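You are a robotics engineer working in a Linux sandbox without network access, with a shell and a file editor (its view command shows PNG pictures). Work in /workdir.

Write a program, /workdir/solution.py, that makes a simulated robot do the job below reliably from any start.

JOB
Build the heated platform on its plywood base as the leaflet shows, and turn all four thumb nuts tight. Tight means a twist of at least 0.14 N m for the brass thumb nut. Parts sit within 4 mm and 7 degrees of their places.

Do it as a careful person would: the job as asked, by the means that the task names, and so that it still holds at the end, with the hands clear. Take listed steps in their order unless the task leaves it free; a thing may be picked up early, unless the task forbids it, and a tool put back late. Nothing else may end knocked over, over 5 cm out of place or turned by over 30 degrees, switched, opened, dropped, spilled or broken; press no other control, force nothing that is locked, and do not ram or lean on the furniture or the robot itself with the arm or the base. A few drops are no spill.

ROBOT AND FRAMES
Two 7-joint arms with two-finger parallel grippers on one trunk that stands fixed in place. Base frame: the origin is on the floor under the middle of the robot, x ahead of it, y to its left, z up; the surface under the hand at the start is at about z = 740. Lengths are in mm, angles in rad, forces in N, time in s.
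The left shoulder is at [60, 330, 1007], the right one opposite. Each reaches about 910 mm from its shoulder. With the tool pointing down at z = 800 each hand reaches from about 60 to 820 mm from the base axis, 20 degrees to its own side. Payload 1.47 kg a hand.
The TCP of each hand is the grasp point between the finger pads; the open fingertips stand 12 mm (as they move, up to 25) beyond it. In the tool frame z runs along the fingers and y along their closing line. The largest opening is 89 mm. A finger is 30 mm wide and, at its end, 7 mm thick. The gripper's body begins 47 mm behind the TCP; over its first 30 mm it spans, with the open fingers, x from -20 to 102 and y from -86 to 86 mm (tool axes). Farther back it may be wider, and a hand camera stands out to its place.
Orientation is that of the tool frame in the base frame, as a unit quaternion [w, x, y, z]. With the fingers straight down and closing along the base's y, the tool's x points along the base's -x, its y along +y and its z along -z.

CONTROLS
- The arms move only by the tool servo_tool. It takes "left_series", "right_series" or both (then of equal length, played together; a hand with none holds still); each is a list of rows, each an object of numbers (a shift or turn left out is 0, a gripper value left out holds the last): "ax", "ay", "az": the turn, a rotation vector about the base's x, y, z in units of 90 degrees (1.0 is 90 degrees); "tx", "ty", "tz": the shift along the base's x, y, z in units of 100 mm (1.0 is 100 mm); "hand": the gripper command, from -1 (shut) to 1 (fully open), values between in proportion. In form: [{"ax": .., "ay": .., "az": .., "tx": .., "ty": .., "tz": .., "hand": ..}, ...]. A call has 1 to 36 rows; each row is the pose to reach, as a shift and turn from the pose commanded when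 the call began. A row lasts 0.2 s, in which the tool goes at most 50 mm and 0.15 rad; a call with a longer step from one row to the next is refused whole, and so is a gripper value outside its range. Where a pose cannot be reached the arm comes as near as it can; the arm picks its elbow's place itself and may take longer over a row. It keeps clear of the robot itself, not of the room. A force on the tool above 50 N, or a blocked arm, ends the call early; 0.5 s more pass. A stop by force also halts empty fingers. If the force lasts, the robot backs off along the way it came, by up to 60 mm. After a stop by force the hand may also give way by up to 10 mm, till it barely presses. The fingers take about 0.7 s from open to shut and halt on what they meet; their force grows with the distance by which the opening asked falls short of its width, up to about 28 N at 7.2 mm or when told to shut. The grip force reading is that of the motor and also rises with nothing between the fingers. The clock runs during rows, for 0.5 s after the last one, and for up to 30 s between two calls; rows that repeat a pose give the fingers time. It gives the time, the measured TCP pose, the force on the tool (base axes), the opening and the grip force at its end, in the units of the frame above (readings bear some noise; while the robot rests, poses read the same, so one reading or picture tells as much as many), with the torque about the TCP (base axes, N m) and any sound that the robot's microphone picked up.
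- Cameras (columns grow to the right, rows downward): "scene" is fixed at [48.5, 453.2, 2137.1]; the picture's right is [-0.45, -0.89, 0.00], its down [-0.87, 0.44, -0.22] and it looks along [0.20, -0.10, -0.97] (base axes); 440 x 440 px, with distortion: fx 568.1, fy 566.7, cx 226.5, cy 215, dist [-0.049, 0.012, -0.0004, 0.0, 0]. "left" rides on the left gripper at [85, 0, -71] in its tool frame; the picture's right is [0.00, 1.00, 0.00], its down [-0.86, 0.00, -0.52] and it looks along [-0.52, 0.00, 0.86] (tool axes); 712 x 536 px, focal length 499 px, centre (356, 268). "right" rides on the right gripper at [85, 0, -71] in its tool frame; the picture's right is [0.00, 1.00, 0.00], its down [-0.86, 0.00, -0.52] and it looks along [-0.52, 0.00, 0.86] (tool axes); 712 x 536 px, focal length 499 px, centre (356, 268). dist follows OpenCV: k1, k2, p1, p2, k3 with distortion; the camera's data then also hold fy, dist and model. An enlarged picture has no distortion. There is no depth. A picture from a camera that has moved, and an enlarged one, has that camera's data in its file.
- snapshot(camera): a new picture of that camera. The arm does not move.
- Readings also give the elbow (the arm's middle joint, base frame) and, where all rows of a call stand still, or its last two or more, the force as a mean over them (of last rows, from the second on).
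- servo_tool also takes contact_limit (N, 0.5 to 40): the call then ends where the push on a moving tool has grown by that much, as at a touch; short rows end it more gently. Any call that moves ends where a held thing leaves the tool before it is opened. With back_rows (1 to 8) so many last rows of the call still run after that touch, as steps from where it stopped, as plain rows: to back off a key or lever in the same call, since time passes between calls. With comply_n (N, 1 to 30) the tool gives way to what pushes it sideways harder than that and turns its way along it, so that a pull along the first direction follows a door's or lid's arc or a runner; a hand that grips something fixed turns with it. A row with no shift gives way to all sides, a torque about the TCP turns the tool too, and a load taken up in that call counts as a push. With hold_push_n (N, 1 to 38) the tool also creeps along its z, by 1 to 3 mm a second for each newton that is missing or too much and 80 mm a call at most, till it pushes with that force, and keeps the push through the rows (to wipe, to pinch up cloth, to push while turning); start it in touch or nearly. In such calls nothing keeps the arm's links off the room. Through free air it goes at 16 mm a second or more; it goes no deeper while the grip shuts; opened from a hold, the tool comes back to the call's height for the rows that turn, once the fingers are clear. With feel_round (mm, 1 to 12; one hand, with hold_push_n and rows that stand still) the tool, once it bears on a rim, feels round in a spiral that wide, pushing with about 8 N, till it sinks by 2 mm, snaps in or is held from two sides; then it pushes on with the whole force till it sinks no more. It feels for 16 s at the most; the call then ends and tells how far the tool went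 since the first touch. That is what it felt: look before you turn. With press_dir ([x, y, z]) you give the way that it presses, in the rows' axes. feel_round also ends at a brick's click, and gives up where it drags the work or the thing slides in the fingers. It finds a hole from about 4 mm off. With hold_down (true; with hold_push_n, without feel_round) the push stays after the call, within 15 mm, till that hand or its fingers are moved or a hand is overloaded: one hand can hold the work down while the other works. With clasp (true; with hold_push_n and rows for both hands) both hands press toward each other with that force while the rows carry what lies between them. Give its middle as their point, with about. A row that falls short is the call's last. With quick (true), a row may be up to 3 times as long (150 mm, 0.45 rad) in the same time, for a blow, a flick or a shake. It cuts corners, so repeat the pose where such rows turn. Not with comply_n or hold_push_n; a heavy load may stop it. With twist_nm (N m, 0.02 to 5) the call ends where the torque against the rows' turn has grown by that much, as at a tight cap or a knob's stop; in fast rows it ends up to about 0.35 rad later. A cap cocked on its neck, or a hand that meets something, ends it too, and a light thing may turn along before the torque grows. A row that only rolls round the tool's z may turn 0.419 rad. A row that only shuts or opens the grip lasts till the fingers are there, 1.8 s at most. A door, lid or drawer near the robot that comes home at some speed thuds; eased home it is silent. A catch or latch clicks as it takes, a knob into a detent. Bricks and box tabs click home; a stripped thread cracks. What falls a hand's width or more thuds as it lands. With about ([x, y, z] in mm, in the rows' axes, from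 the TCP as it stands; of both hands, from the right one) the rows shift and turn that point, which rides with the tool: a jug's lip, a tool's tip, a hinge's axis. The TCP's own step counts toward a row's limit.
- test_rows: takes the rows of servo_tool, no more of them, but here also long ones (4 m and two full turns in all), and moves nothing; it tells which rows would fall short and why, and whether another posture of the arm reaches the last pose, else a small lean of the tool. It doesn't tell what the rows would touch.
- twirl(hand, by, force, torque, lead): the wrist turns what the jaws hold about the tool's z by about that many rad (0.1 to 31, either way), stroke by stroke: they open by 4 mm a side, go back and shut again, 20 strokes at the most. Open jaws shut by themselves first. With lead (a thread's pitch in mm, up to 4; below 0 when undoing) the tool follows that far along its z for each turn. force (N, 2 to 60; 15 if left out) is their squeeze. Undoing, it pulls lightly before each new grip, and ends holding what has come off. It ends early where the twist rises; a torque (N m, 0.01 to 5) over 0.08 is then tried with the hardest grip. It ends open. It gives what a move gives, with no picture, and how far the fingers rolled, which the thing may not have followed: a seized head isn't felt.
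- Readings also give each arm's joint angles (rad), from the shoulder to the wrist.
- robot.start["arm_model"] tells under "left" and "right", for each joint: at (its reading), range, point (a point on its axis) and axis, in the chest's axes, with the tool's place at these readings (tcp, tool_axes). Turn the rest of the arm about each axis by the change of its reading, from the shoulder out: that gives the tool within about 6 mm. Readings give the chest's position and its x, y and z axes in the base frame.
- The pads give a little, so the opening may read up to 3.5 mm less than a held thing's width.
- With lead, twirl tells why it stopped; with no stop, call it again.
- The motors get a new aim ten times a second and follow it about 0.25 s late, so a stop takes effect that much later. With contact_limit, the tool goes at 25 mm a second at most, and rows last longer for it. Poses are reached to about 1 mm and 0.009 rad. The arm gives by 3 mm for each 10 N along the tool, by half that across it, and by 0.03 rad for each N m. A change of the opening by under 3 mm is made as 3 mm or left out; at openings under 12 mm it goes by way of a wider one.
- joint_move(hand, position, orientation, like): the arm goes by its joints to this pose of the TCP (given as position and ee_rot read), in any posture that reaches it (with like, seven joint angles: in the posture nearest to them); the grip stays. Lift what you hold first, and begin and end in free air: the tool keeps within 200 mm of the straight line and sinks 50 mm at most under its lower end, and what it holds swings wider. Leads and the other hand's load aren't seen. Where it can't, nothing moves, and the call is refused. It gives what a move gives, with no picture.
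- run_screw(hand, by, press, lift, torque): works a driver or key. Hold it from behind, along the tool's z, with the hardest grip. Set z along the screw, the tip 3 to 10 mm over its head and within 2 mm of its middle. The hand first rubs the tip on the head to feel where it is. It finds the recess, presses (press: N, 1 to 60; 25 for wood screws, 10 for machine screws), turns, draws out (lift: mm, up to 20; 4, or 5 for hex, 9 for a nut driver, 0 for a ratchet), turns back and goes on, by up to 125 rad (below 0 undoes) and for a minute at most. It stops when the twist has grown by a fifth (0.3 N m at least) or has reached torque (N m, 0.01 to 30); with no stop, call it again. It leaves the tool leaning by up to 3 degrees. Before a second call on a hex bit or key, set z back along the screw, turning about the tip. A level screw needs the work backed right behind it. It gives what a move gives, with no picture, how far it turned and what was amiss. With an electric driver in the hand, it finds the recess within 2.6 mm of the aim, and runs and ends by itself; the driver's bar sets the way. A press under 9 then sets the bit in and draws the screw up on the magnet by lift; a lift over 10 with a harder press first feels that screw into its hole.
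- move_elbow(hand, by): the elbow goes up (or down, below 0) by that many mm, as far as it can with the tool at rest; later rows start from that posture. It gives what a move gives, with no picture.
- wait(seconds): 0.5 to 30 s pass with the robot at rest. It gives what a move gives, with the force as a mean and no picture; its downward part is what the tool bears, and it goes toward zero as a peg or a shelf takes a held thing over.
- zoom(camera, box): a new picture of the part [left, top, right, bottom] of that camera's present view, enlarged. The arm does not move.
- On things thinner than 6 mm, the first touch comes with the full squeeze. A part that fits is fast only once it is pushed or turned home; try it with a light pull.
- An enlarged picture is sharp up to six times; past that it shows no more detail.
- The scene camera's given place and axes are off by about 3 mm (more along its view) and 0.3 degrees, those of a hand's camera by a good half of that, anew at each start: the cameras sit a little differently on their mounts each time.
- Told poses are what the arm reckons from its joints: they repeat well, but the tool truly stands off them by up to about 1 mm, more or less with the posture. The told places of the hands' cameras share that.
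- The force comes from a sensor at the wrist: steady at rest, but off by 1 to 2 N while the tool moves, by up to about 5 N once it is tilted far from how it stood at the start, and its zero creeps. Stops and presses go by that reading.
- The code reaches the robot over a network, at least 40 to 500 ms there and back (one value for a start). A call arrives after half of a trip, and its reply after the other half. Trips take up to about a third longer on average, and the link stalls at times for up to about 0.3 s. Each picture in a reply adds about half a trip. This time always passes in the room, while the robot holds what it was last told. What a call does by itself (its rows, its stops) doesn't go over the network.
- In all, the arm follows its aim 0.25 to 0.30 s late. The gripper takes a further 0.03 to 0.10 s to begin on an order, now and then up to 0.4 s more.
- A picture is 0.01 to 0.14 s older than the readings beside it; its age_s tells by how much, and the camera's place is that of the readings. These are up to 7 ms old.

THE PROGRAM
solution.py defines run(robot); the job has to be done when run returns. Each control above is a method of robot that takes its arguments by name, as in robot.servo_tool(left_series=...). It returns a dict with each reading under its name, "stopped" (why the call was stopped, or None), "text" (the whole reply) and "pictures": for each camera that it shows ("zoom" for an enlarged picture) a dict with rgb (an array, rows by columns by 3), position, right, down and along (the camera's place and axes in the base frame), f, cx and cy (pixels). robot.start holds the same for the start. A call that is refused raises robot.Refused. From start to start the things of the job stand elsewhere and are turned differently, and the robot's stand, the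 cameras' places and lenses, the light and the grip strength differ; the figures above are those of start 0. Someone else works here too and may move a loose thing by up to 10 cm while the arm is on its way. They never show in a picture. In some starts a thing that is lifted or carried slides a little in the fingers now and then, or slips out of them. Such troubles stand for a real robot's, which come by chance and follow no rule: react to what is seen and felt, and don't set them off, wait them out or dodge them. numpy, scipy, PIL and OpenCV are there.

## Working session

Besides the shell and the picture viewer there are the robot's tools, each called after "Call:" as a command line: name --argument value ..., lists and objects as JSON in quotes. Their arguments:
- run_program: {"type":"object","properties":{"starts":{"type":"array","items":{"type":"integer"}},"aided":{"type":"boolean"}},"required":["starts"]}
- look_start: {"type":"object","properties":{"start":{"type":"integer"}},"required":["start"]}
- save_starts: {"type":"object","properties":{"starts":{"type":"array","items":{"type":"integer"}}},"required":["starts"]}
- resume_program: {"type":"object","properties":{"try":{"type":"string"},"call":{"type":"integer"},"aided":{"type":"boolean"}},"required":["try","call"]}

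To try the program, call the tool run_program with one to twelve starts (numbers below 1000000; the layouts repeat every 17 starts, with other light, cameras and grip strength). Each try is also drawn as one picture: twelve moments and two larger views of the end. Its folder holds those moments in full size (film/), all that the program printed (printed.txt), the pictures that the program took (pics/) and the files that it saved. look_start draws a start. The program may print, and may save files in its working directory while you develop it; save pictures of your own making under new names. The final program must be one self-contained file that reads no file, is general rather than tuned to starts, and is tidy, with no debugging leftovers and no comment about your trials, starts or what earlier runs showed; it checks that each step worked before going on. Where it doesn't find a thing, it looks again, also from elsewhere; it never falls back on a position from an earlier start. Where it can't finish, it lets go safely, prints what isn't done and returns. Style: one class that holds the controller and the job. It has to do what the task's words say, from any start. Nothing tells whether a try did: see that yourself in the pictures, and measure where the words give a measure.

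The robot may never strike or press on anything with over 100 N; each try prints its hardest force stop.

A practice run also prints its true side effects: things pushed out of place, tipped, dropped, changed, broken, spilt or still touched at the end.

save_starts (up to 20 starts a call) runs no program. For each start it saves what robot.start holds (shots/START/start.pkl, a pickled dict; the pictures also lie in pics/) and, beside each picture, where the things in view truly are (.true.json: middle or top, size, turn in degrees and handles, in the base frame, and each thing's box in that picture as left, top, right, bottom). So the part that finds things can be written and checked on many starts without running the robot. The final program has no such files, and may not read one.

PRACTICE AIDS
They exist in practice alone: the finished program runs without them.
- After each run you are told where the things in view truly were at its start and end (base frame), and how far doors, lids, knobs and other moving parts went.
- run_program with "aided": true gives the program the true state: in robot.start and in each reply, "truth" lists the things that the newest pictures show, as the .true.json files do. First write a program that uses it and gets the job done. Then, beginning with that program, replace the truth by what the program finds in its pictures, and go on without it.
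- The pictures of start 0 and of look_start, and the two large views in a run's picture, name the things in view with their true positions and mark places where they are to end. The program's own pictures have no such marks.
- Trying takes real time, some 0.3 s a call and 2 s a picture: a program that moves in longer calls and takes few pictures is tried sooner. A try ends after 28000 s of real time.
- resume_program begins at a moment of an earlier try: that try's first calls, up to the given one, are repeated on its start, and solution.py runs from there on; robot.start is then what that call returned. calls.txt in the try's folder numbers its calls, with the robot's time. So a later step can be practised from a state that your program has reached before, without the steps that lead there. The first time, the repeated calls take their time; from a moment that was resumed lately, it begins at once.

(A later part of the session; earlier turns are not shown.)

```bash
cd /workdir && cat src/a_geom.py src/b_hand.py src/b_parts.py
```

```text
"""Builds the heated platform on its plywood base, in the order of the leaflet.

Every part has a small solid model. The hand cameras find and measure parts by fitting these models to the edges in
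their pictures, and a planner picks grasps that are within reach and clear of everything else. Lengths are in mm,
angles in rad, and poses are 4 x 4 matrices.
"""
import functools
import itertools
from types import SimpleNamespace as Record

import cv2
import numpy as np
from scipy.spatial.transform import Rotation

X, Y, Z = AXES = np.eye(3)
PI = np.pi


# ------------------------------------------------------------------------------------------------------------ poses

def pose(at=(0, 0, 0), turn=(0, 0, 0)):
    """A pose from a position and a rotation vector or matrix."""
    out = np.eye(4)
    turn = np.asarray(turn, float)
    out[:3, :3] = turn if turn.ndim == 2 else cv2.Rodrigues(turn)[0]
    out[:3, 3] = at
    return out


def spin(axis, angle):
    return pose(turn=axis * angle)


def inv(p):
    return pose(-p[:3, :3].T @ p[:3, 3], p[:3, :3].T)


def apply(p, points):
    return np.asarray(points, float) @ p[:3, :3].T + p[:3, 3]


def shifted(p, by):
    return pose(p[:3, 3] + by, p[:3, :3])


def turned(p, by):
    """The pose turned about its own origin by a rotation vector in base axes."""
    return pose(p[:3, 3], pose(turn=by)[:3, :3] @ p[:3, :3])


def turn_between(a, b):
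    """The rotation vector, in base axes, that turns pose a into pose b."""
    return Rotation.from_matrix(b[:3, :3] @ a[:3, :3].T).as_rotvec()


def norm(v, axis=None):
    return np.linalg.norm(v, axis=axis)


def unit(v):
    return v / (np.linalg.norm(v, axis=-1, keepdims=True) + 1e-12)


def swing(a, b):
    """The shortest rotation vector that turns direction a into direction b."""
    return unit(np.cross(a, b)) * np.arctan2(norm(np.cross(a, b)), a @ b)


def gap(a, b):
    """Distance and angle between two poses."""
    return norm(a[:3, 3] - b[:3, 3]), norm(turn_between(a, b))


def spaced(low, high, step):
    """Evenly spaced values from low to high, at most step apart."""
    return np.linspace(low, high, int(np.ceil((high - low) / step - 1e-9)) + 1)


def lattice(xs, ys, zs):
    return np.stack(np.meshgrid(xs, ys, zs, indexing="ij"), -1).reshape(-1, 3).astype(float)


# ----------------------------------------------------------------------------------------------------------- shapes
# A shape holds boxes and rods (cylinders) for its bulk, and points along the edges that show in a picture.

def shape_of(boxes=(), rods=(), outlines=(), points=np.zeros((0, 3)), tangents=np.zeros((0, 3))):
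    return Record(boxes=list(boxes), rods=list(rods), outlines=list(outlines), points=points, tangents=tangents, cells=None)


def join(*shapes):
    return shape_of([b for s in shapes for b in s.boxes], [r for s in shapes for r in s.rods],
                    [r for s in shapes for r in s.outlines], np.vstack([s.points for s in shapes]),
                    np.vstack([s.tangents for s in shapes]))


def line(a, b):
    a, b = np.array(a, float), np.array(b, float)
    n = int(np.clip(norm(b - a) / 0.8, 1, 8 + norm(b - a) / 4))
    return shape_of(points=a + np.outer((np.arange(n) + 0.5) / n, b - a), tangents=np.tile(unit(b - a), (n, 1)))


def loop(corners, axis, level):
    """A closed outline square to an axis; corners holds the other two coordinates."""
    corners = np.insert(np.array(corners, float), axis, level, axis=1)
    return join(*map(line, corners, np.roll(corners, -1, 0)))


def oblong(x, y):
    return [(x[0], y[0]), (x[1], y[0]), (x[1], y[1]), (x[0], y[1])]


def prism(corners, axis, span):
    """The edges of an outline that is drawn out along an axis."""
    sides = [line(*(np.insert(np.array(c, float), axis, level) for level in span)) for c in corners]
    return join(*sides, *(loop(corners, axis, level) for level in span))


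def ring(axis, centre, radius, level):
    angles = np.linspace(0, 2 * PI, int(16 + 3.1 * radius), endpoint=False)
    rim = np.c_[np.cos(angles), np.sin(angles)]
    return shape_of(points=np.insert(centre + radius * rim, axis, level, axis=1),
                    tangents=np.insert(rim[:, ::-1] * [-1, 1], axis, 0, axis=1))


def box(x, y, z):
    low, high = np.sort([x, y, z]).T.astype(float)
    return shape_of(boxes=[((low + high) / 2, (high - low) / 2)])


def brick(x, y, z):
    return join(box(x, y, z), prism(oblong(x, y), 2, z))


def rod(axis, centre, radius, span, outline=True):
    bulk = [(axis, np.insert(np.array(centre, float), axis, np.mean(span)), radius, abs(span[1] - span[0]) / 2)]
    return shape_of(rods=bulk, outlines=bulk if outline else ())


def drum(axis, centre, radius, span):
    return join(rod(axis, centre, radius, span), *(ring(axis, centre, radius, level) for level in span))


def all_edges(shape, eye):
    """Edge points and tangents, with the outlines that the rods have from eye; all in the shape's frame."""
    points, tangents = [shape.points], [shape.tangents]
    for axis, centre, radius, half in shape.outlines:
        along, u, v = AXES[axis], AXES[axis - 2], AXES[axis - 1]
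        a, b = (eye - centre) @ u, (eye - centre) @ v
        if np.hypot(a, b) > 1.5 * radius:
            count = int(4.5 + half / 1.7)
            levels = np.outer(np.arange(1, count + 1) * 2 * half / (count + 1) - half, along)
            for side in (-1, 1):
                angle = np.arctan2(b, a) + side * np.arccos(radius / np.hypot(a, b))
                points.append(centre + radius * (np.cos(angle) * u + np.sin(angle) * v) + levels)
                tangents.append(along + 0 * levels)
    return np.concatenate(points), np.concatenate(tangents)


def edges_in_sight(shape, eye, most=9999):
    points, tangents = (values[::1 + len(values) // most] for values in all_edges(shape, eye))
    seen = ~hides(shape, eye, points, -0.12) & (np.abs(np.sum(unit(eye - points) * tangents, 1)) < 0.97)
    return points[seen], tangents[seen]


def cells_of(shape):
    """Centres and half sizes (3 x n x 1) of the boxes and then of the rods, and which axes of each rod are round."""
    if shape.cells is None:
        rounds = np.array([1 - np.eye(3)[axis] for axis, *_ in shape.rods]).reshape(-1, 3)
        cells = shape.boxes + [(centre, np.where(r, radius, half)) for r, (_, centre, radius, half) in zip(rounds, shape.rods)]
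        centres, halves = (np.array(values).T[..., None] for values in zip(*cells))
        low, high = (centres - halves).min(1), (centres + halves).max(1)
        shape.cells = centres, halves, rounds.T[..., None], (low + high) / 2, (high - low) / 2
    return shape.cells


def hides(shape, eye, points, grow):
    """Which sight lines from the points to eye pass through the shape's bulk, grown by so much."""
    def passage(offset, half, way):
        middle, reach = offset / way, (half + grow) / np.abs(way)
        return np.maximum((middle - reach).max(0), 0), np.minimum((middle + reach).min(0), 1)
    centres, halves, rounds, centre, half = cells_of(shape)
    points = np.ascontiguousarray(points.T)
    rays = eye[:, None] - points + 1e-9
    hidden = np.less(*passage(centre - points, half, rays))
    if hidden.any():
        offsets, rays, rods = centres - points[:, None, hidden], rays[:, None, hidden], slice(len(shape.boxes), None)
        enter, leave = passage(offsets, halves, rays)
        if shape.rods:
            a, b = np.sum(rounds * rays ** 2, 0), np.sum(rounds * rays * offsets[:, rods], 0)
            c = np.sum(rounds * (offsets[:, rods] ** 2 - (halves[:, rods] + grow) ** 2 / 2), 0)
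            root = np.sqrt(np.maximum(b ** 2 - a * c, 0))
            enter[rods], leave[rods] = np.maximum(enter[rods], (b - root) / a), np.minimum(leave[rods], (b + root) / a)
        hidden[hidden] = (enter < leave).any(0)
    return hidden


def distance(shape, points):
    """Signed distance of the points from the shape's bulk."""
    centres, halves, rounds, _, _ = cells_of(shape)
    offsets, rods = np.abs(np.ascontiguousarray(points.T)[:, None] - centres), slice(len(shape.boxes), None)
    excess = offsets - halves
    radial = np.sqrt(np.sum(rounds * offsets[:, rods] ** 2, 0)) - halves[:, rods]
    excess[:, rods] = np.where(rounds, np.where(radial > 0, radial * 0.7071, radial), excess[:, rods])
    return (np.sqrt(np.sum(np.maximum(excess, 0) ** 2, 0)) + np.minimum(excess.max(0), 0)).min(0)


def skin(shape, step):
    """Points spread over the surface of the shape's bulk."""
    points = []
    for centre, half in shape.boxes:
        grid = lattice(*(spaced(-h, h, step) for h in half))
        points.append(centre + grid[np.isclose(np.abs(grid), half).any(1)])
    for axis, centre, radius, half in shape.rods:
        angles = np.linspace(0, 2 * PI, 4 * int(np.ceil(PI * radius / step / 2)), endpoint=False)
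        rim = radius * np.c_[np.cos(angles), np.sin(angles)]
        for level in spaced(-half, half, step):
            points.append(centre + np.insert(rim, axis, level, axis=1))
        for level, part in itertools.product((-half, half), (0.35, 0.7)):
            points.append(centre + np.insert(rim[::2] * part, axis, level, axis=1))
    return np.vstack(points)


def corner_sets(shape):
    """For each box and rod, points whose hull covers it."""
    signs = lattice(*[(-1, 1)] * 3)
    return ([centre + half * signs for centre, half in shape.boxes]
            + [skin(shape_of(rods=[r]), max(r[3], r[2]) / 2.5) for r in shape.rods])


# ---------------------------------------------------------------------------------------------------------- gripper

FULL_OPENING = 88.8
DOWN = spin(Y, PI)
CAMERA = pose((85, 0, -70), np.array([[0, 1, 0], [-0.856, 0, -0.517], [-0.517, 0, 0.856]]).T)


def tip_at(opening):
    """How far the fingertips stand beyond the TCP; the fingers swing on links."""
    return np.sqrt(53 ** 2 - (opening / 2 - 9.7) ** 2) - 27.8


@functools.lru_cache(64)
def fingers(opening):
    """Both fingers, each a pad on a plate with a spine, in the tool frame."""
    parts, tip = [], tip_at(opening)
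    layers = ((14.57, tip - 1.24, 2.75, 0, 1.5), (16.05, tip, 4.22, 1.5, 6.84), (7.76, tip - 10, 2.4, 6.84, 14.04))
    for side, (half, end, corner, inner, outer) in itertools.product((-1, 1), layers):
        y = side * (opening / 2 + inner), side * (opening / 2 + outer)
        parts += [box((-half, half), y, (tip - 40, end - corner)), box((corner - half, half - corner), y, (0, end)),
                  rod(1, (half - corner, end - corner), corner, y)]
        if inner:
            parts.append(line((half, y[1], end - corner - 1), (half, y[1], end - corner - 21)))
        else:
            parts += [line((-half, y[0], end - corner - 1), (-half, y[0], end - corner - 21)),
                      line((corner + 1 - half, y[0], end), (corner + 21 - half, y[0], end))]
    return join(*parts)


@functools.lru_cache(64)
def knuckles(opening):
    return join(*(box((-11, 11), (side * opening / 2, side * (opening / 2 + 29)), (-47, tip_at(opening) - 35))
                  for side in (-1, 1)))


WRIST = join(box((-26, 26), (-66, 66), (-100, -47)), rod(2, (0, 0), 44, (-170, -75)), box((-60, 0), (-24, 24), (-125, -80)),
             box((20, 112), (-24, 24), (-110, -56)), rod(2, (0, 0), 56, (-290, -170)))


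# ------------------------------------------------------------------------------------------------------------ parts

SIDES = (-1, 1)
TABLE, MAT_TOP = 740.0, 750.0
MAT_HALF = np.array([150, 390])
MAT = join(box((-150, 150), (-390, 390), (-10, 0)), loop(oblong((-150, 150), (-390, 390)), 2, 0))
LEAFLET = join(box((0, 4), (-213, 213), (0, 305)), loop(oblong((-213, 213), (0, 305)), 0, 0))
LEAFLET_LEAN = np.radians(31)
STUDS = [(46 * sx, 46 * sy) for sy in (1, -1) for sx in SIDES]
STUD_TOP = 45.0
BOARD = join(box((-95, 122), (-76, 90), (-9, 0)), loop(oblong((-95, 122), (-76, 90)), 2, 0),
             *(loop(oblong((24.75 * sx, 45.25 * sx), (59.35 * sy, 64.65 * sy)), 2, 0) for sx in SIDES for sy in SIDES))
FENCES = join(box((-55, 78), (-82.5, -76), (-9, -3)), box((-55, 78), (90, 96.5), (-9, -3)),
              box((-101.5, -95), (-43, 56), (-9, -3)), box((122, 128.5), (-43, 56), (-9, -3)))


def base_fittings():
    """The studs and the motor's pocket. The base's frame lies on the board, midway between the studs."""
    def rim(out):
        return oblong((88.6 - out, 114.6 + out), (8.45 - out, 67.55 + out))
    parts = [loop(rim(0), 2, 0), loop(rim(2.9), 2, 0), loop(rim(2.9), 2, 5), loop(rim(1.7), 2, 5)]
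    parts += [box(x, (5.55, 70.45), (0, 4.8)) for x in ((85.7, 88.6), (114.6, 117.5))]
    parts += [box((85.7, 117.5), y, (0, 4.8)) for y in ((5.55, 8.45), (67.55, 70.45))]
    for stud in STUDS:
        parts += [rod(2, stud, 2, (0, 42.5)), rod(2, stud, 0.8, (42.5, STUD_TOP), False), ring(2, stud, 2, 0)]
    return join(*parts)


def wall_shape():
    half = [(25, 0), (25, -7.7), (25.8, -8.5), (44.2, -8.5), (45, -7.7), (45, 0), (84, 0), (84, 24), (80.8, 24),
            (79.3, 22.5), (79.3, 9), (64.7, 9), (64.7, 22.5), (63.2, 24)]
    y = (-2.5, 2.5)
    parts = [prism(half + [(-x, z) for x, z in half[::-1]], 1, y), box((-84, 84), y, (0, 9)),
             box((-64.5, 64.5), y, (0, 24))]
    parts += [box((s * a, s * b), y, z) for s in SIDES for a, b, z in ((25.3, 44.7, (-8.5, 0)), (79.5, 84, (0, 24)))]
    return join(*parts, *(ring(1, (x, 12), 2.8, level) for x in (-20, 0, 20) for level in y))


def block_shape():
    top = [(4.8, -6.5), (10, -6.5), (10, -2.85), (7, -2.85), (7, 2.85), (10, 2.85), (10, 6.5), (4.8, 6.5)]
    parts = [box((-7, 7), (-6.5, 6.5), (-5.6, 0))]
    for sx in SIDES:
        parts += [loop([(sx * x, y) for x, y in top], 2, 11), box((3.3 * sx, 7 * sx), (-6.5, 6.5), (-5.6, 9)),
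                  box((4.8 * sx, 7 * sx), (-6.5, 6.5), (9, 11))]
        parts += [line((sx * x, -y, z), (sx * x, y, z)) for x, y, z in ((3.3, 6.5, 9), (3.3, 6.5, 0), (7, 2.85, -5.6))]
        for sy in SIDES:
            runs = [[(0, 6.5, 0), (3.3, 6.5, 0), (3.3, 6.5, 9), (4.8, 6.5, 11)], [(7, 2.85, -5.6), (7, 2.85, 11)],
                    [(9, 2.85, -11), (9, 6.5, -11)]]
            runs += [[(0, y, -11), (9, y, -11), (10, y, -9.8), (10, y, 11)] for y in (2.85, 6.5)]
            for run in runs:
                run = np.array(run) * [sx, sy, 1]
                parts += map(line, run, run[1:])
            parts += [box((4.8 * sx, 10 * sx), (2.85 * sy, 6.5 * sy), (-9.8, 11)),
                      box((0, 9 * sx), (2.85 * sy, 6.5 * sy), (-11, 0))]
    return join(*parts)


def bored(shape, holes, radius, levels):
    return join(shape, *(ring(2, hole, radius, level) for hole in holes for level in levels))


def grip(axis, width, x, y, z):
    """A place to hold a part: the closing axis, the width, and the points midway between the pads that touch."""
    return Record(axis=np.eye(3)[axis], width=width, points=lattice(*(spaced(*span, 1.5) for span in (x, y, z))))


def kind_of(name, shape, grips, twins=(), lying=(), stand=None, axis=None, red=False, lean=0.1):
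    """A kind of part, upright in its own frame.

    twins are turns that leave it the same, lying those into its other ways to rest. stand is what it is laid out
    on, axis the one that it is round about, and lean how far it may lean when let go and still settle as meant.
    """
    points = skin(shape, 2.0)
    middle = (points.min(0) + points.max(0)) / 2
    return Record(name=name, shape=shape, grips=grips, twins=[np.eye(4), *twins], rests=[np.eye(4), *lying], red=red,
                  stand=stand, axis=axis, lean=lean, points=points, middle=middle, radius=norm(points - middle, 1).max())


ABOUT_FACE, OVERTURNED, ON_FACE, ON_SIDE = spin(Z, PI), spin(X, PI), spin(X, PI / 2), spin(Y, PI / 2)
FLAT, O = (0, 0), (0, 0)
RUBBER = join(drum(1, O, 8, (-53.5, 53.5)), drum(1, O, 3, (-71, -53.5)))
CRADLES = join(*(brick((3.7 * sx, 9 * sx), (59 * sy, 65 * sy), (-18.7, 3.1)) for sx in SIDES for sy in SIDES))

SPACER = kind_of("spacer", bored(drum(2, O, 8, (-11, 11)), [O], 2.3, (-11, 11)), [grip(0, 16, FLAT, FLAT, (-11, 11))],
                 [OVERTURNED], [ON_SIDE @ spin(Z, PI / 2)], axis=Z, lean=0.2)
NUT = kind_of("thumb nut", bored(drum(2, O, 10.8, (-5.5, 5.5)), [O], 2, (-5.5, 5.5)),
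              [grip(0, 22, FLAT, FLAT, (-5.5, 5.5))], [OVERTURNED], [ON_SIDE @ spin(Z, PI / 2)], axis=Z, lean=0.6)
WALL = kind_of("wall", wall_shape(), [grip(1, 5, (-62, 62), FLAT, (1, 24)), grip(2, 24, (-23, 23), (-2.5, 2.5), (12, 12))],
               [ABOUT_FACE], [ON_FACE], brick((-54.6, 54.6), (-10, 10), (-9.7, -0.2)))
BLOCK = kind_of("bearing block", block_shape(), [grip(1, 13, (-10, 10), FLAT, (-11, 11)),
                                                 grip(0, 20, FLAT, (-6.5, 6.5), (-10, 11))],
                [ABOUT_FACE], [ON_FACE, ON_SIDE, OVERTURNED], red=True, lean=0.15)
MOTOR = kind_of("motor", join(brick((-12.6, 12.6), (-29, 29), (0, 4)), brick((-12.3, 12.3), (1, 28.2), (4, 30)),
                              drum(1, (0, 19), 10.9, (-26, 1)), drum(1, (0, 19), 7.8, (-28, -26)),
                              rod(1, (0, 19), 2, (28.2, 36)), drum(1, (0, 19), 11.7, (36, 42))),
                [grip(0, 24.6, FLAT, (2, 27), (6, 29)), grip(1, 70, (-6, 6), (7, 7), (13, 25))],
                lying=[ON_SIDE, inv(ON_SIDE)], lean=0.2)
HEATER = kind_of("heater", join(bored(bored(brick((-50, 50), (-50, 50), (0, 1.6)), STUDS, 2.4, [1.6]), STUDS, 3.86, [1.6]),
                                brick((-50, -38), (-12, 12), (1.6, 15.8))),
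                 [grip(0, 12, (-44, -44), (-12, 12), (2, 15.5)), grip(1, 24, (-50, -38), FLAT, (2, 15.5))],
                 stand=box((-35, 35), (-35, 35), (-9.7, 0)), red=True)
BAR = kind_of("clamp bar", bored(brick((-54, 54), (-7, 7), (-5, 5)), [(-46, 0), (46, 0)], 2.4, (-5, 5)),
              [grip(1, 14, (-54, 54), FLAT, (-5, 5)), grip(2, 10, (-54, 54), (-7, 7), FLAT)],
              [ABOUT_FACE, OVERTURNED, ABOUT_FACE @ OVERTURNED], [ON_FACE], lean=0.7)
GEARED = kind_of("geared roller", join(RUBBER, rod(1, O, 3, (53.5, 74)), drum(1, O, 17, (74, 80))),
                 [grip(0, 16, FLAT, (-50, 50), FLAT)], stand=CRADLES, axis=Y, red=True)
IDLER = kind_of("idler roller", join(RUBBER, drum(1, O, 3, (53.5, 71))), [grip(0, 16, FLAT, (-50, 50), FLAT)],
                [ABOUT_FACE], stand=CRADLES, axis=Y, red=True)
GEARED.rests = [spin(X, 0.07)]
FITTINGS = base_fittings()
BASE = join(BOARD, FITTINGS, FENCES)

# The leaflet's steps: each kind with its seats in the base's frame.
STEPS = [(SPACER, [(*stud, 11) for stud in STUDS]), (WALL, [(0, 62, 0), (0, -62, 0)]),
         (BLOCK, [(72 * sx, 62 * sy, 14.6) for sy in (1, -1) for sx in SIDES]), (MOTOR, [(101.6, 38, 0)]),
         (HEATER, [(0, 0, 22)]), (BAR, [(0, 46, 28.6), (0, -46, 28.6)]), (NUT, [(*stud, 39.1) for stud in STUDS]),
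         (GEARED, [(72, 0, 17.6)]), (IDLER, [(-72, 0, 17.6)])]
BIG_FIRST = [HEATER, WALL, GEARED, IDLER, BAR, MOTOR, BLOCK, NUT, SPACER]
```

```bash
cd /workdir && cat src/c_view.py src/d_kin.py src/e_find.py
```

```text
# --------------------------------------------------------------------------------------------------------- pictures
# A view is a picture with its camera. Its screens are (shape, pose, margin) of what may stand in front of things.

def view_of(data, mount=np.eye(4), screens=()):
    axes = Rotation.from_matrix(np.array([data["right"], data["down"], data["along"]]).T).as_matrix()
    camera, rgb = pose(data["position"], axes) @ mount, np.ascontiguousarray(data["rgb"])
    if data.get("dist") is not None:
        lens, ideal = (np.array([[data["f"], 0, data["cx"]], [0, fy, data["cy"]], [0, 0, 1]], float)
                       for fy in (data.get("fy", data["f"]), data["f"]))
        rgb = cv2.undistort(rgb, lens, np.array(data["dist"], float), None, ideal)
    return Record(camera=camera, eye=camera[:3, 3], f=float(data["f"]), rgb=rgb, size=np.array(rgb.shape[1::-1]),
                  centre=np.array([data["cx"], data["cy"]]) - 0.5, screens=list(screens), cache={})


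def project(view, points):
    local = (np.asarray(points, float) - view.eye) @ view.camera[:3, :3]
    return view.centre + view.f * local[..., :2] / np.maximum(local[..., 2:], 1)


def on_plane(view, pixels, z):
    """Where the sight lines through the pixels meet the level z."""
    local = (np.asarray(pixels, float) - view.centre) / view.f
    rays = np.concatenate([local, np.ones_like(local[..., :1])], -1) @ view.camera[:3, :3].T
    return view.eye + rays * (z - view.eye[2]) / np.minimum(rays[..., 2:], -1e-3)


def scale_at(view, point):
    """Pixels per mm."""
    return view.f / max((point - view.eye) @ view.camera[:3, 2], 1)


def shows(view, points, others=()):
    """Which points lie in the picture with nothing in front of them."""
    pixels = project(view, points)
    seen = np.all((pixels > 3) & (pixels < view.size - 4), 1)
    for shape, where, margin in [*view.screens, *others]:
        if seen.any():
            back = inv(where)
            seen[seen] = ~hides(shape, apply(back, view.eye), apply(back, points[seen]), margin)
    return seen


def colours_at(view, points):
    pixels = np.clip(np.round(project(view, points)).astype(int), 0, view.size - 1)
    return view.rgb[pixels[..., 1], pixels[..., 0]].astype(float)


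def edges_in(view, shape, where, others=(), most=9999):
    """The shape's edge points that show in the view, with their pixels and their normals in the picture.

    With others None, only the shape itself counts as being in the way.
    """
    points, tangents = edges_in_sight(shape, apply(inv(where), view.eye), most)
    points, tangents = apply(where, points), tangents @ where[:3, :3].T
    seen = slice(None) if others is None else shows(view, points, others)
    points, pixels = points[seen], project(view, points[seen])
    along = unit(project(view, points + 0.1 * tangents[seen]) - pixels)
    return points, pixels, along[:, ::-1] * [-1, 1]


def smoothed(view, sigma):
    """The picture with its dark tones lifted, and blurred."""
    if sigma not in view.cache:
        view.cache[sigma] = cv2.GaussianBlur(np.sqrt(view.rgb.astype(np.float32) * 255 + 1500), (0, 0), sigma)
    return view.cache[sigma]


def nearest_steps(view, pixels, normals, reach):
    """For each pixel the offset, along its normal, of the likeliest colour step, and how clear it is (0 to 1)."""
    pitch = 1 if reach < 24 else 2 if reach < 60 else 3
    ticks = np.arange(-int(reach / pitch) - 3, int(reach / pitch) + 4) * float(pitch)
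    profile = 0
    for side in (-1.5, 0, 1.5):
        start = pixels + side * pitch * normals[:, ::-1] * [1, -1]
        grid = (start[:, None] + ticks[:, None] * normals[:, None]).astype(np.float32)
        profile = profile + cv2.remap(smoothed(view, 0.7 * pitch), grid, None, cv2.INTER_LINEAR,
                                      borderMode=cv2.BORDER_REPLICATE) / 3
    slope = norm(profile[:, 2:] - profile[:, :-2], 2)
    left, height, right = slope[:, :-2], slope[:, 1:-1], slope[:, 2:]
    nearby = cv2.dilate(height.astype(np.float32), np.ones((1, 11), np.uint8))
    peak = (height > left) & (height >= right) & (height > 5) & (height > 0.3 * nearby)
    offsets = ticks[2:-2] + pitch * np.clip(0.5 * (left - right) / np.minimum(left - 2 * height + right, -1e-6), -1, 1)
    clear = peak * height / (height + 12)
    best = np.arange(len(pixels)), np.argmax(clear / (1 + (2 * offsets / reach) ** 2), 1)
    return offsets[best], clear[best]


def edge_maps(view, level):
    """How well an edge of each of 8 directions fits at each place, at 1 / level of the picture's resolution."""
    if ("edges", level) not in view.cache:
        small = cv2.resize(smoothed(view, 0.4 + 0.25 * level), None, fx=1 / level, fy=1 / level,
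                           interpolation=cv2.INTER_AREA)
        gx, gy = (cv2.Scharr(small, cv2.CV_32F, *d) / 16 for d in ((1, 0), (0, 1)))
        xx, yy, xy = np.sum(gx * gx, 2), np.sum(gy * gy, 2), np.sum(gx * gy, 2)
        height, angle = np.sqrt(xx + yy), 0.5 * np.arctan2(2 * xy, xx - yy)
        cell = np.ones((3, 3), np.uint8)
        clear = height ** 3 / (height ** 2 + 14 ** 2) / (cv2.dilate(height, cell) + 1e-3)
        maps = [(clear * np.cos(angle - k * PI / 8) ** 6).astype(np.float32) for k in range(8)]
        view.cache["edges", level] = np.array([np.pad((m + cv2.dilate(m, cell)) / 2, 1) for m in maps])
    return view.cache["edges", level]


def edge_scores(view, points, normals, shifts, level):
    """The mean edge response at the points, under each of the shifts."""
    maps = edge_maps(view, level)
    bins = (np.round(np.arctan2(normals[:, 1], normals[:, 0]) * 8 / PI) % 8).astype(np.int32)
    local, moves = ((v @ view.camera[:3, :3]).T.astype(np.float32) for v in (points - view.eye, shifts))
    zoom = view.f / level / np.maximum(local[2] + moves[2, :, None], 1)
    column, row = (np.clip((local[k] + moves[k, :, None]) * zoom + float((view.centre[k] + 0.5) / level + 1), 0,
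                           maps.shape[2 - k] - 1).astype(np.int32) for k in (0, 1))
    return maps.take((bins * maps.shape[1] + row) * maps.shape[2] + column).mean(-1)


def search(view, shape, guesses, shifts, step, others=None):
    """Tries each guessed pose under each shift. Gives each guess's best score and pose, the best first."""
    level = int(np.clip(round(step * scale_at(view, guesses[0][:3, 3])), 1, 16))
    found = []
    for guess in guesses:
        points, _, normals = edges_in(view, shape, guess, others, 200 if others is None else 500)
        if len(points) >= 12:
            scores = edge_scores(view, points, normals, shifts, level)
            found.append((scores.max(), shifted(guess, shifts[scores.argmax()])))
    return sorted(found, key=lambda f: -f[0])


def fit(views, shape, guess, spread, reach=1.5, others=(), axes=np.eye(4), mean=None):
    """Refines a pose by the edges in the views. Gives the pose and the share of its edges that they bear out.

    spread tells how far the pose may be from mean (the guess, if left out): three shifts and three turns along axes.
    """
    frame = np.kron(np.eye(2), axes[:3, :3])
    prior = frame @ np.diag(1 / np.square(spread)) @ frame.T
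    mean, where, share = guess if mean is None else mean, guess, 0.0
    for part in (1, 0.7, 0.5, 0.3, 0.2, 0.12, 0.12):
        terms = []
        for view in views:
            points, pixels, normals = edges_in(view, shape, where, others)
            if len(points):
                scale = scale_at(view, points.mean(0))
                width = max(reach * part * scale, 2.5)
                offsets, clear = nearest_steps(view, pixels, normals, width)
                slope = np.stack([np.sum(normals * (project(view, points + 0.01 * d) - pixels), 1) / 0.01
                                  for d in (X, Y, Z)], -1)
                terms.append((np.c_[slope, np.cross(points - where[:3, 3], slope)], offsets,
                              clear / (1.2 ** 2 + (0.16 * scale) ** 2), np.full(len(points), width / 2.5),
                              (clear > 0) & (np.abs(offsets) < max(0.3 * scale, 1.3))))
        if sum(len(t[0]) for t in terms) < 12:
            return guess, 0.0
        rows, misses, weights, widths, hits = map(np.concatenate, zip(*terms))
        pull = prior @ np.r_[mean[:3, 3] - where[:3, 3], turn_between(where, mean)]
        change, share = np.zeros(6), hits.mean()
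        for _ in range(4):
            robust = weights / (1 + ((misses - rows @ change) / widths) ** 2) ** 2
            change = np.linalg.solve(rows.T @ (robust[:, None] * rows) + prior, rows.T @ (robust * misses) + pull)
        where = turned(shifted(where, change[:3]), change[3:])
    return where, share


# ------------------------------------------------------------------------------------------------------------- arms

SPARE = np.array([0.1, 0.1, 0.1, 0.04, 0.1, 0.1, 0.2])


def chain_of(model, chest):
    """An arm's joints in the base frame, from the robot's own model of it."""
    return Record(at=np.array(model["at"]), limits=np.array(model["range"]).T, points=apply(chest, model["point"]),
                  axes=unit(np.array(model["axis"]) @ chest[:3, :3].T),
                  tool=chest @ pose(model["tcp"], Rotation.from_matrix(np.array(model["tool_axes"]).T).as_matrix()))


def forward(chain, joints):
    """The tool's pose, and a point and the direction of each joint's axis."""
    turn, shift, points, axes = np.eye(3), np.zeros(3), [], []
    for point, axis, angle in zip(chain.points, chain.axes, joints - chain.at):
        points.append(turn @ point + shift)
        axes.append(turn @ axis)
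        turn = turn @ cv2.Rodrigues(axis * angle)[0]
        shift = points[-1] - turn @ point
    return pose(shift, turn) @ chain.tool, np.array(points), np.array(axes)


def posture(chain, target):
    """Joint angles that reach a tool pose with the elbow up and some room to spare in every joint, or None."""
    out = target[:3, 3] - 240 * target[:3, 2] - chain.points[0]
    if norm(out) > 735:
        return None
    joints = np.array([np.arctan2(out[1], out[0]) * np.sign(chain.axes[0, 2]), 0.2, 0, 1.8, 0, 1.1, 0])
    joints[6] = turn_between(forward(chain, joints)[0], target) @ forward(chain, joints)[2][6]
    free = [0, 1, 3, 4, 5, 6]
    for _ in range(30):
        tool, points, axes = forward(chain, joints)
        miss = np.r_[(target[:3, 3] - tool[:3, 3]) / 300, cv2.Rodrigues(target[:3, :3] @ tool[:3, :3].T)[0][:, 0]]
        if norm(miss) < 2e-3:
            joints[6] = (joints[6] + PI) % (2 * PI) - PI
            inside = np.all((joints > chain.limits[0] + SPARE) & (joints < chain.limits[1] - SPARE))
            return joints if inside and joints[3] > 0.62 and abs(joints[4]) < 2 else None
        slopes = np.c_[np.cross(axes, tool[:3, 3] - points) / 300, axes][free].T
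        step = slopes.T @ np.linalg.solve(slopes @ slopes.T + 0.002 * np.eye(6), miss)
        joints[free] += step * min(1, 0.5 / norm(step))
    return None


def roll_between(a, b):
    """The roll about the tool's z that is left of the turn from a to b once the z axes agree."""
    return turn_between(turned(a, swing(a[:3, 2], b[:3, 2])), b) @ b[:3, 2]


def path(a, b, step=48.0, roll=None):
    """Poses from a (left out) straight to b. The tool rolls the way round that comes nearest to roll."""
    lean, twist = swing(a[:3, 2], b[:3, 2]), roll_between(a, b)
    if roll is not None:
        twist += 2 * PI * round((roll - twist) / (2 * PI))
    count = 1 + int(max(gap(a, b)[0] / step, np.hypot(norm(lean), twist) / 0.145))
    return [turned(shifted(a, t * (b[:3, 3] - a[:3, 3])), t * lean) @ spin(Z, t * twist)
            for t in np.arange(1, count + 1) / count]


def roll_by_joints(chain, a, b):
    """How far the tool rolls as the joints go from a to b."""
    tools = [forward(chain, a + t * (b - a))[0] for t in np.linspace(0, 1, 9)]
    return sum(map(roll_between, tools, tools[1:]))


# ---------------------------------------------------------------------------------------------------- finding things

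def find_mat(view):
    """The pose of the middle of the blue mat's top, and the share of it that shows."""
    xs, ys = np.arange(0, 1100, 10.0), np.arange(-800, 1200, 10.0)
    grid = lattice(xs, ys, [MAT_TOP])
    red, green, blue = colours_at(view, grid).T
    blue = (shows(view, grid) & (blue > 1.25 * red + 8) & (green > red)).reshape(len(xs), len(ys)).astype(np.float32)
    cells, best = lattice(np.arange(-450, 451, 10), np.arange(-450, 451, 10), [0]), []
    for yaw in np.radians(np.arange(-45, 46)):
        beyond = (np.abs(apply(spin(Z, -yaw), cells)[:, :2]) - MAT_HALF).max(1).reshape(91, 91)
        kernel = np.clip(-beyond / 5, -1, 1) * (beyond < 30)
        score = cv2.filter2D(blue, -1, kernel / kernel.clip(0).sum(), borderType=cv2.BORDER_CONSTANT)
        i, j = np.unravel_index(score.argmax(), score.shape)
        best.append((score[i, j], xs[i], ys[j], yaw))
    share, x, y, yaw = max(best)
    return pose((x, y, MAT_TOP), Z * yaw), share


def shifts_within(reach, step, heights=(0,)):
    return lattice(spaced(-reach, reach, step), spaced(-reach, reach, step), heights)


def turns_within(where, reach, step, about=np.zeros(3)):
    """The pose under a range of turns about the vertical through one of its points."""
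    pivot = pose(apply(where, about))
    return [pivot @ spin(Z, angle) @ inv(pivot) @ where for angle in spaced(-reach, reach, step)]


def camera_mount(views):
    """How the camera truly sits on the hand, from views of the open fingers taken from its told place."""
    shape = fingers(FULL_OPENING)
    guess = search(views[0], shape, [np.eye(4)], shifts_within(4, 1, spaced(-7, 7, 1)) @ CAMERA[:3, :3].T, 0.8, ())[0][1]
    where, share = fit(views, shape, guess, (2, 2, 3, 0.004, 0.004, 0.004), axes=CAMERA, mean=np.eye(4))
    return inv(CAMERA) @ inv(where) @ CAMERA, share


def find_leaflet(view, mat):
    """The pose of the leaflet, which stands behind the mat and leans back."""
    guesses = turns_within(mat @ pose((260, 0, TABLE - MAT_TOP)) @ spin(Y, LEAFLET_LEAN), 0.2, 0.02)
    shifts = lattice(spaced(-90, 90, 6), spaced(-240, 240, 6), [0]) @ mat[:3, :3].T
    return max(search(view, LEAFLET, guesses, shifts, 6, ()), key=lambda f: f[0], default=(0, guesses[10]))[1]


def cover(view, solids):
    """A mask of where the solids lie in the picture."""
    mask = np.zeros(view.rgb.shape[:2], np.uint8)
    for shape, where, *_ in solids:
        for corners in corner_sets(shape):
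            pixels = np.clip(project(view, apply(where, corners)), -9999, 9999)
            cv2.fillConvexPoly(mask, cv2.convexHull(pixels.astype(np.int32)), 1)
    return mask


def grown(mask, pixels, operation=cv2.MORPH_DILATE):
    return cv2.morphologyEx(mask, operation, cv2.getStructuringElement(cv2.MORPH_ELLIPSE, (2 * int(pixels) + 1,) * 2))


def scale_on_mat(view):
    return scale_at(view, on_plane(view, view.size / 2, MAT_TOP))


def strange_patches(view, solids, floors, mat):
    """Masks of the patches near the mat whose edges neither the known solids nor the floors' outlines explain."""
    scale = scale_on_mat(view)
    blur = max(1.0, round(scale / 2))
    slope = blur * np.sqrt(sum(np.sum(np.square(cv2.Scharr(smoothed(view, blur), cv2.CV_32F, *d) / 16), 2)
                               for d in ((1, 0), (0, 1))))
    known = cover(view, [*solids, *view.screens])
    for shape, where in floors:
        for point, way in zip(apply(where, shape.points), 2.5 * shape.tangents @ where[:3, :3].T):
            if (point - view.eye) @ view.camera[:3, 2] > 30:
                cv2.line(known, *map(tuple, project(view, [point - way, point + way]).astype(int)), 1)
    rows, columns = np.nonzero((slope > 22) & (grown(known, 1 + 2.5 * scale) == 0))
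    x, y, _ = apply(inv(mat), on_plane(view, np.c_[columns, rows], TABLE)).T
    near = (x > -MAT_HALF[0] - 42) & (x < MAT_HALF[0] + 130) & (np.abs(y) < MAT_HALF[1] + 130)
    busy = np.zeros_like(known)
    busy[rows[near], columns[near]] = 1
    busy = grown(grown(busy, 5 * scale, cv2.MORPH_CLOSE), 1.6 * scale, cv2.MORPH_OPEN)
    return [cv2.drawContours(np.zeros_like(busy), [outline], 0, 1, -1)
            for outline in cv2.findContours(busy, cv2.RETR_EXTERNAL, cv2.CHAIN_APPROX_NONE)[0]
            if cv2.contourArea(outline) > 40 * scale ** 2]


def reddish(colours):
    return (colours[..., 0] > 1.42 * colours[..., 1] + 3) & (colours[..., 0] > 1.7 * colours[..., 2])


def ways_to_rest(kind):
    """Each way that a part may lie: what shows of it, and its pose with its middle over the floor's origin."""
    ways = [(kind.shape, rest, apply(rest, kind.points)[:, 2].min()) for rest in kind.rests]
    if kind.stand:
        ways.append((join(kind.shape, kind.stand), np.eye(4), skin(kind.stand, 50)[:, 2].min()))
    return [(shape, pose(np.r_[-apply(rest, kind.middle)[:2], -low]) @ rest) for shape, rest, low in ways]


def stands_on_axis(kind, where):
    return kind.axis is not None and abs(where[2, :3] @ kind.axis) > 0.9


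def settle(view, kind, shape, guess, reach, others):
    """Refines the pose of a part that rests on something level, and is within reach of the guess."""
    step = max(reach / 4, 0.6)
    swing_reach = 0 if stands_on_axis(kind, guess) else 1.2 * reach / kind.radius
    found = search(view, shape, turns_within(guess, swing_reach, step / kind.radius, kind.middle),
                   shifts_within(reach, step), step, others)
    if not found:
        return guess, 0.0
    return fit([view], shape, found[0][1], (3, 3, 0.3, 0.003, 0.003, 0.1), 1.2 * step + 0.5, others)


def likeness(view, kind, shape, where, share, others):
    """The share of edges borne out, less for a part that is partly hidden, and none for the wrong colour."""
    shown = shows(view, apply(where, edges_in_sight(shape, apply(inv(where), view.eye))[0]), others).mean()
    inner = apply(where, kind.middle + 0.85 * (kind.points[::7] - kind.middle))
    inner = inner[shows(view, inner, others)]
    if shown < 0.4 or not len(inner) or (reddish(colours_at(view, inner)).mean() > 0.3) != kind.red:
        return 0.0
    return share * shown ** 0.3


def readings_of(view, patch, kind, level_at, others):
    """Rough ways to read a patch as a part of this kind."""
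    step, scale = max(2.0, kind.radius / 16), scale_on_mat(view)
    red = np.sum(reddish(view.rgb[patch > 0].astype(float)))
    extent = max(cv2.minAreaRect(cv2.findNonZero(patch))[1]) / scale
    if extent < 0.8 * min(kind.radius, 45) or (red if kind.red else patch.sum() - red) < 30 * scale ** 2:
        return []
    pitch = max(int(step * scale), 1)
    cells = np.argwhere(grown(patch, 5 * scale)[::pitch, ::pitch])[:, ::-1] * pitch
    found = []
    for level, (shape, rest) in itertools.product(np.unique(level_at(on_plane(view, cells, MAT_TOP + 5))), ways_to_rest(kind)):
        places = on_plane(view, cells, level + apply(rest, kind.middle)[2]) * [1, 1, 0]
        places = places[np.any([level_at(places + by) == level for by in shifts_within(3, 6)], 0)]
        if len(places):
            guess = shifted(rest, places.mean(0) + level * Z)
            alike = any(gap(ABOUT_FACE @ rest, rest @ twin)[1] < 0.1 for twin in kind.twins)
            reach = 0 if stands_on_axis(kind, guess) else PI / 2 if alike else PI
            guesses = turns_within(guess, reach, 1.6 * step / kind.radius, kind.middle)
            best = search(view, shape, guesses, places - places.mean(0), step)
            found += [(score, where, shape) for score, where in best[:3]]
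    found.sort(key=lambda f: -f[0])
    return [Record(score=score, view=view, shape=shape, pose=where, reach=1.3 * step, others=others)
            for score, where, shape in found[:6] if score > 0.8 * found[0][0]]
```

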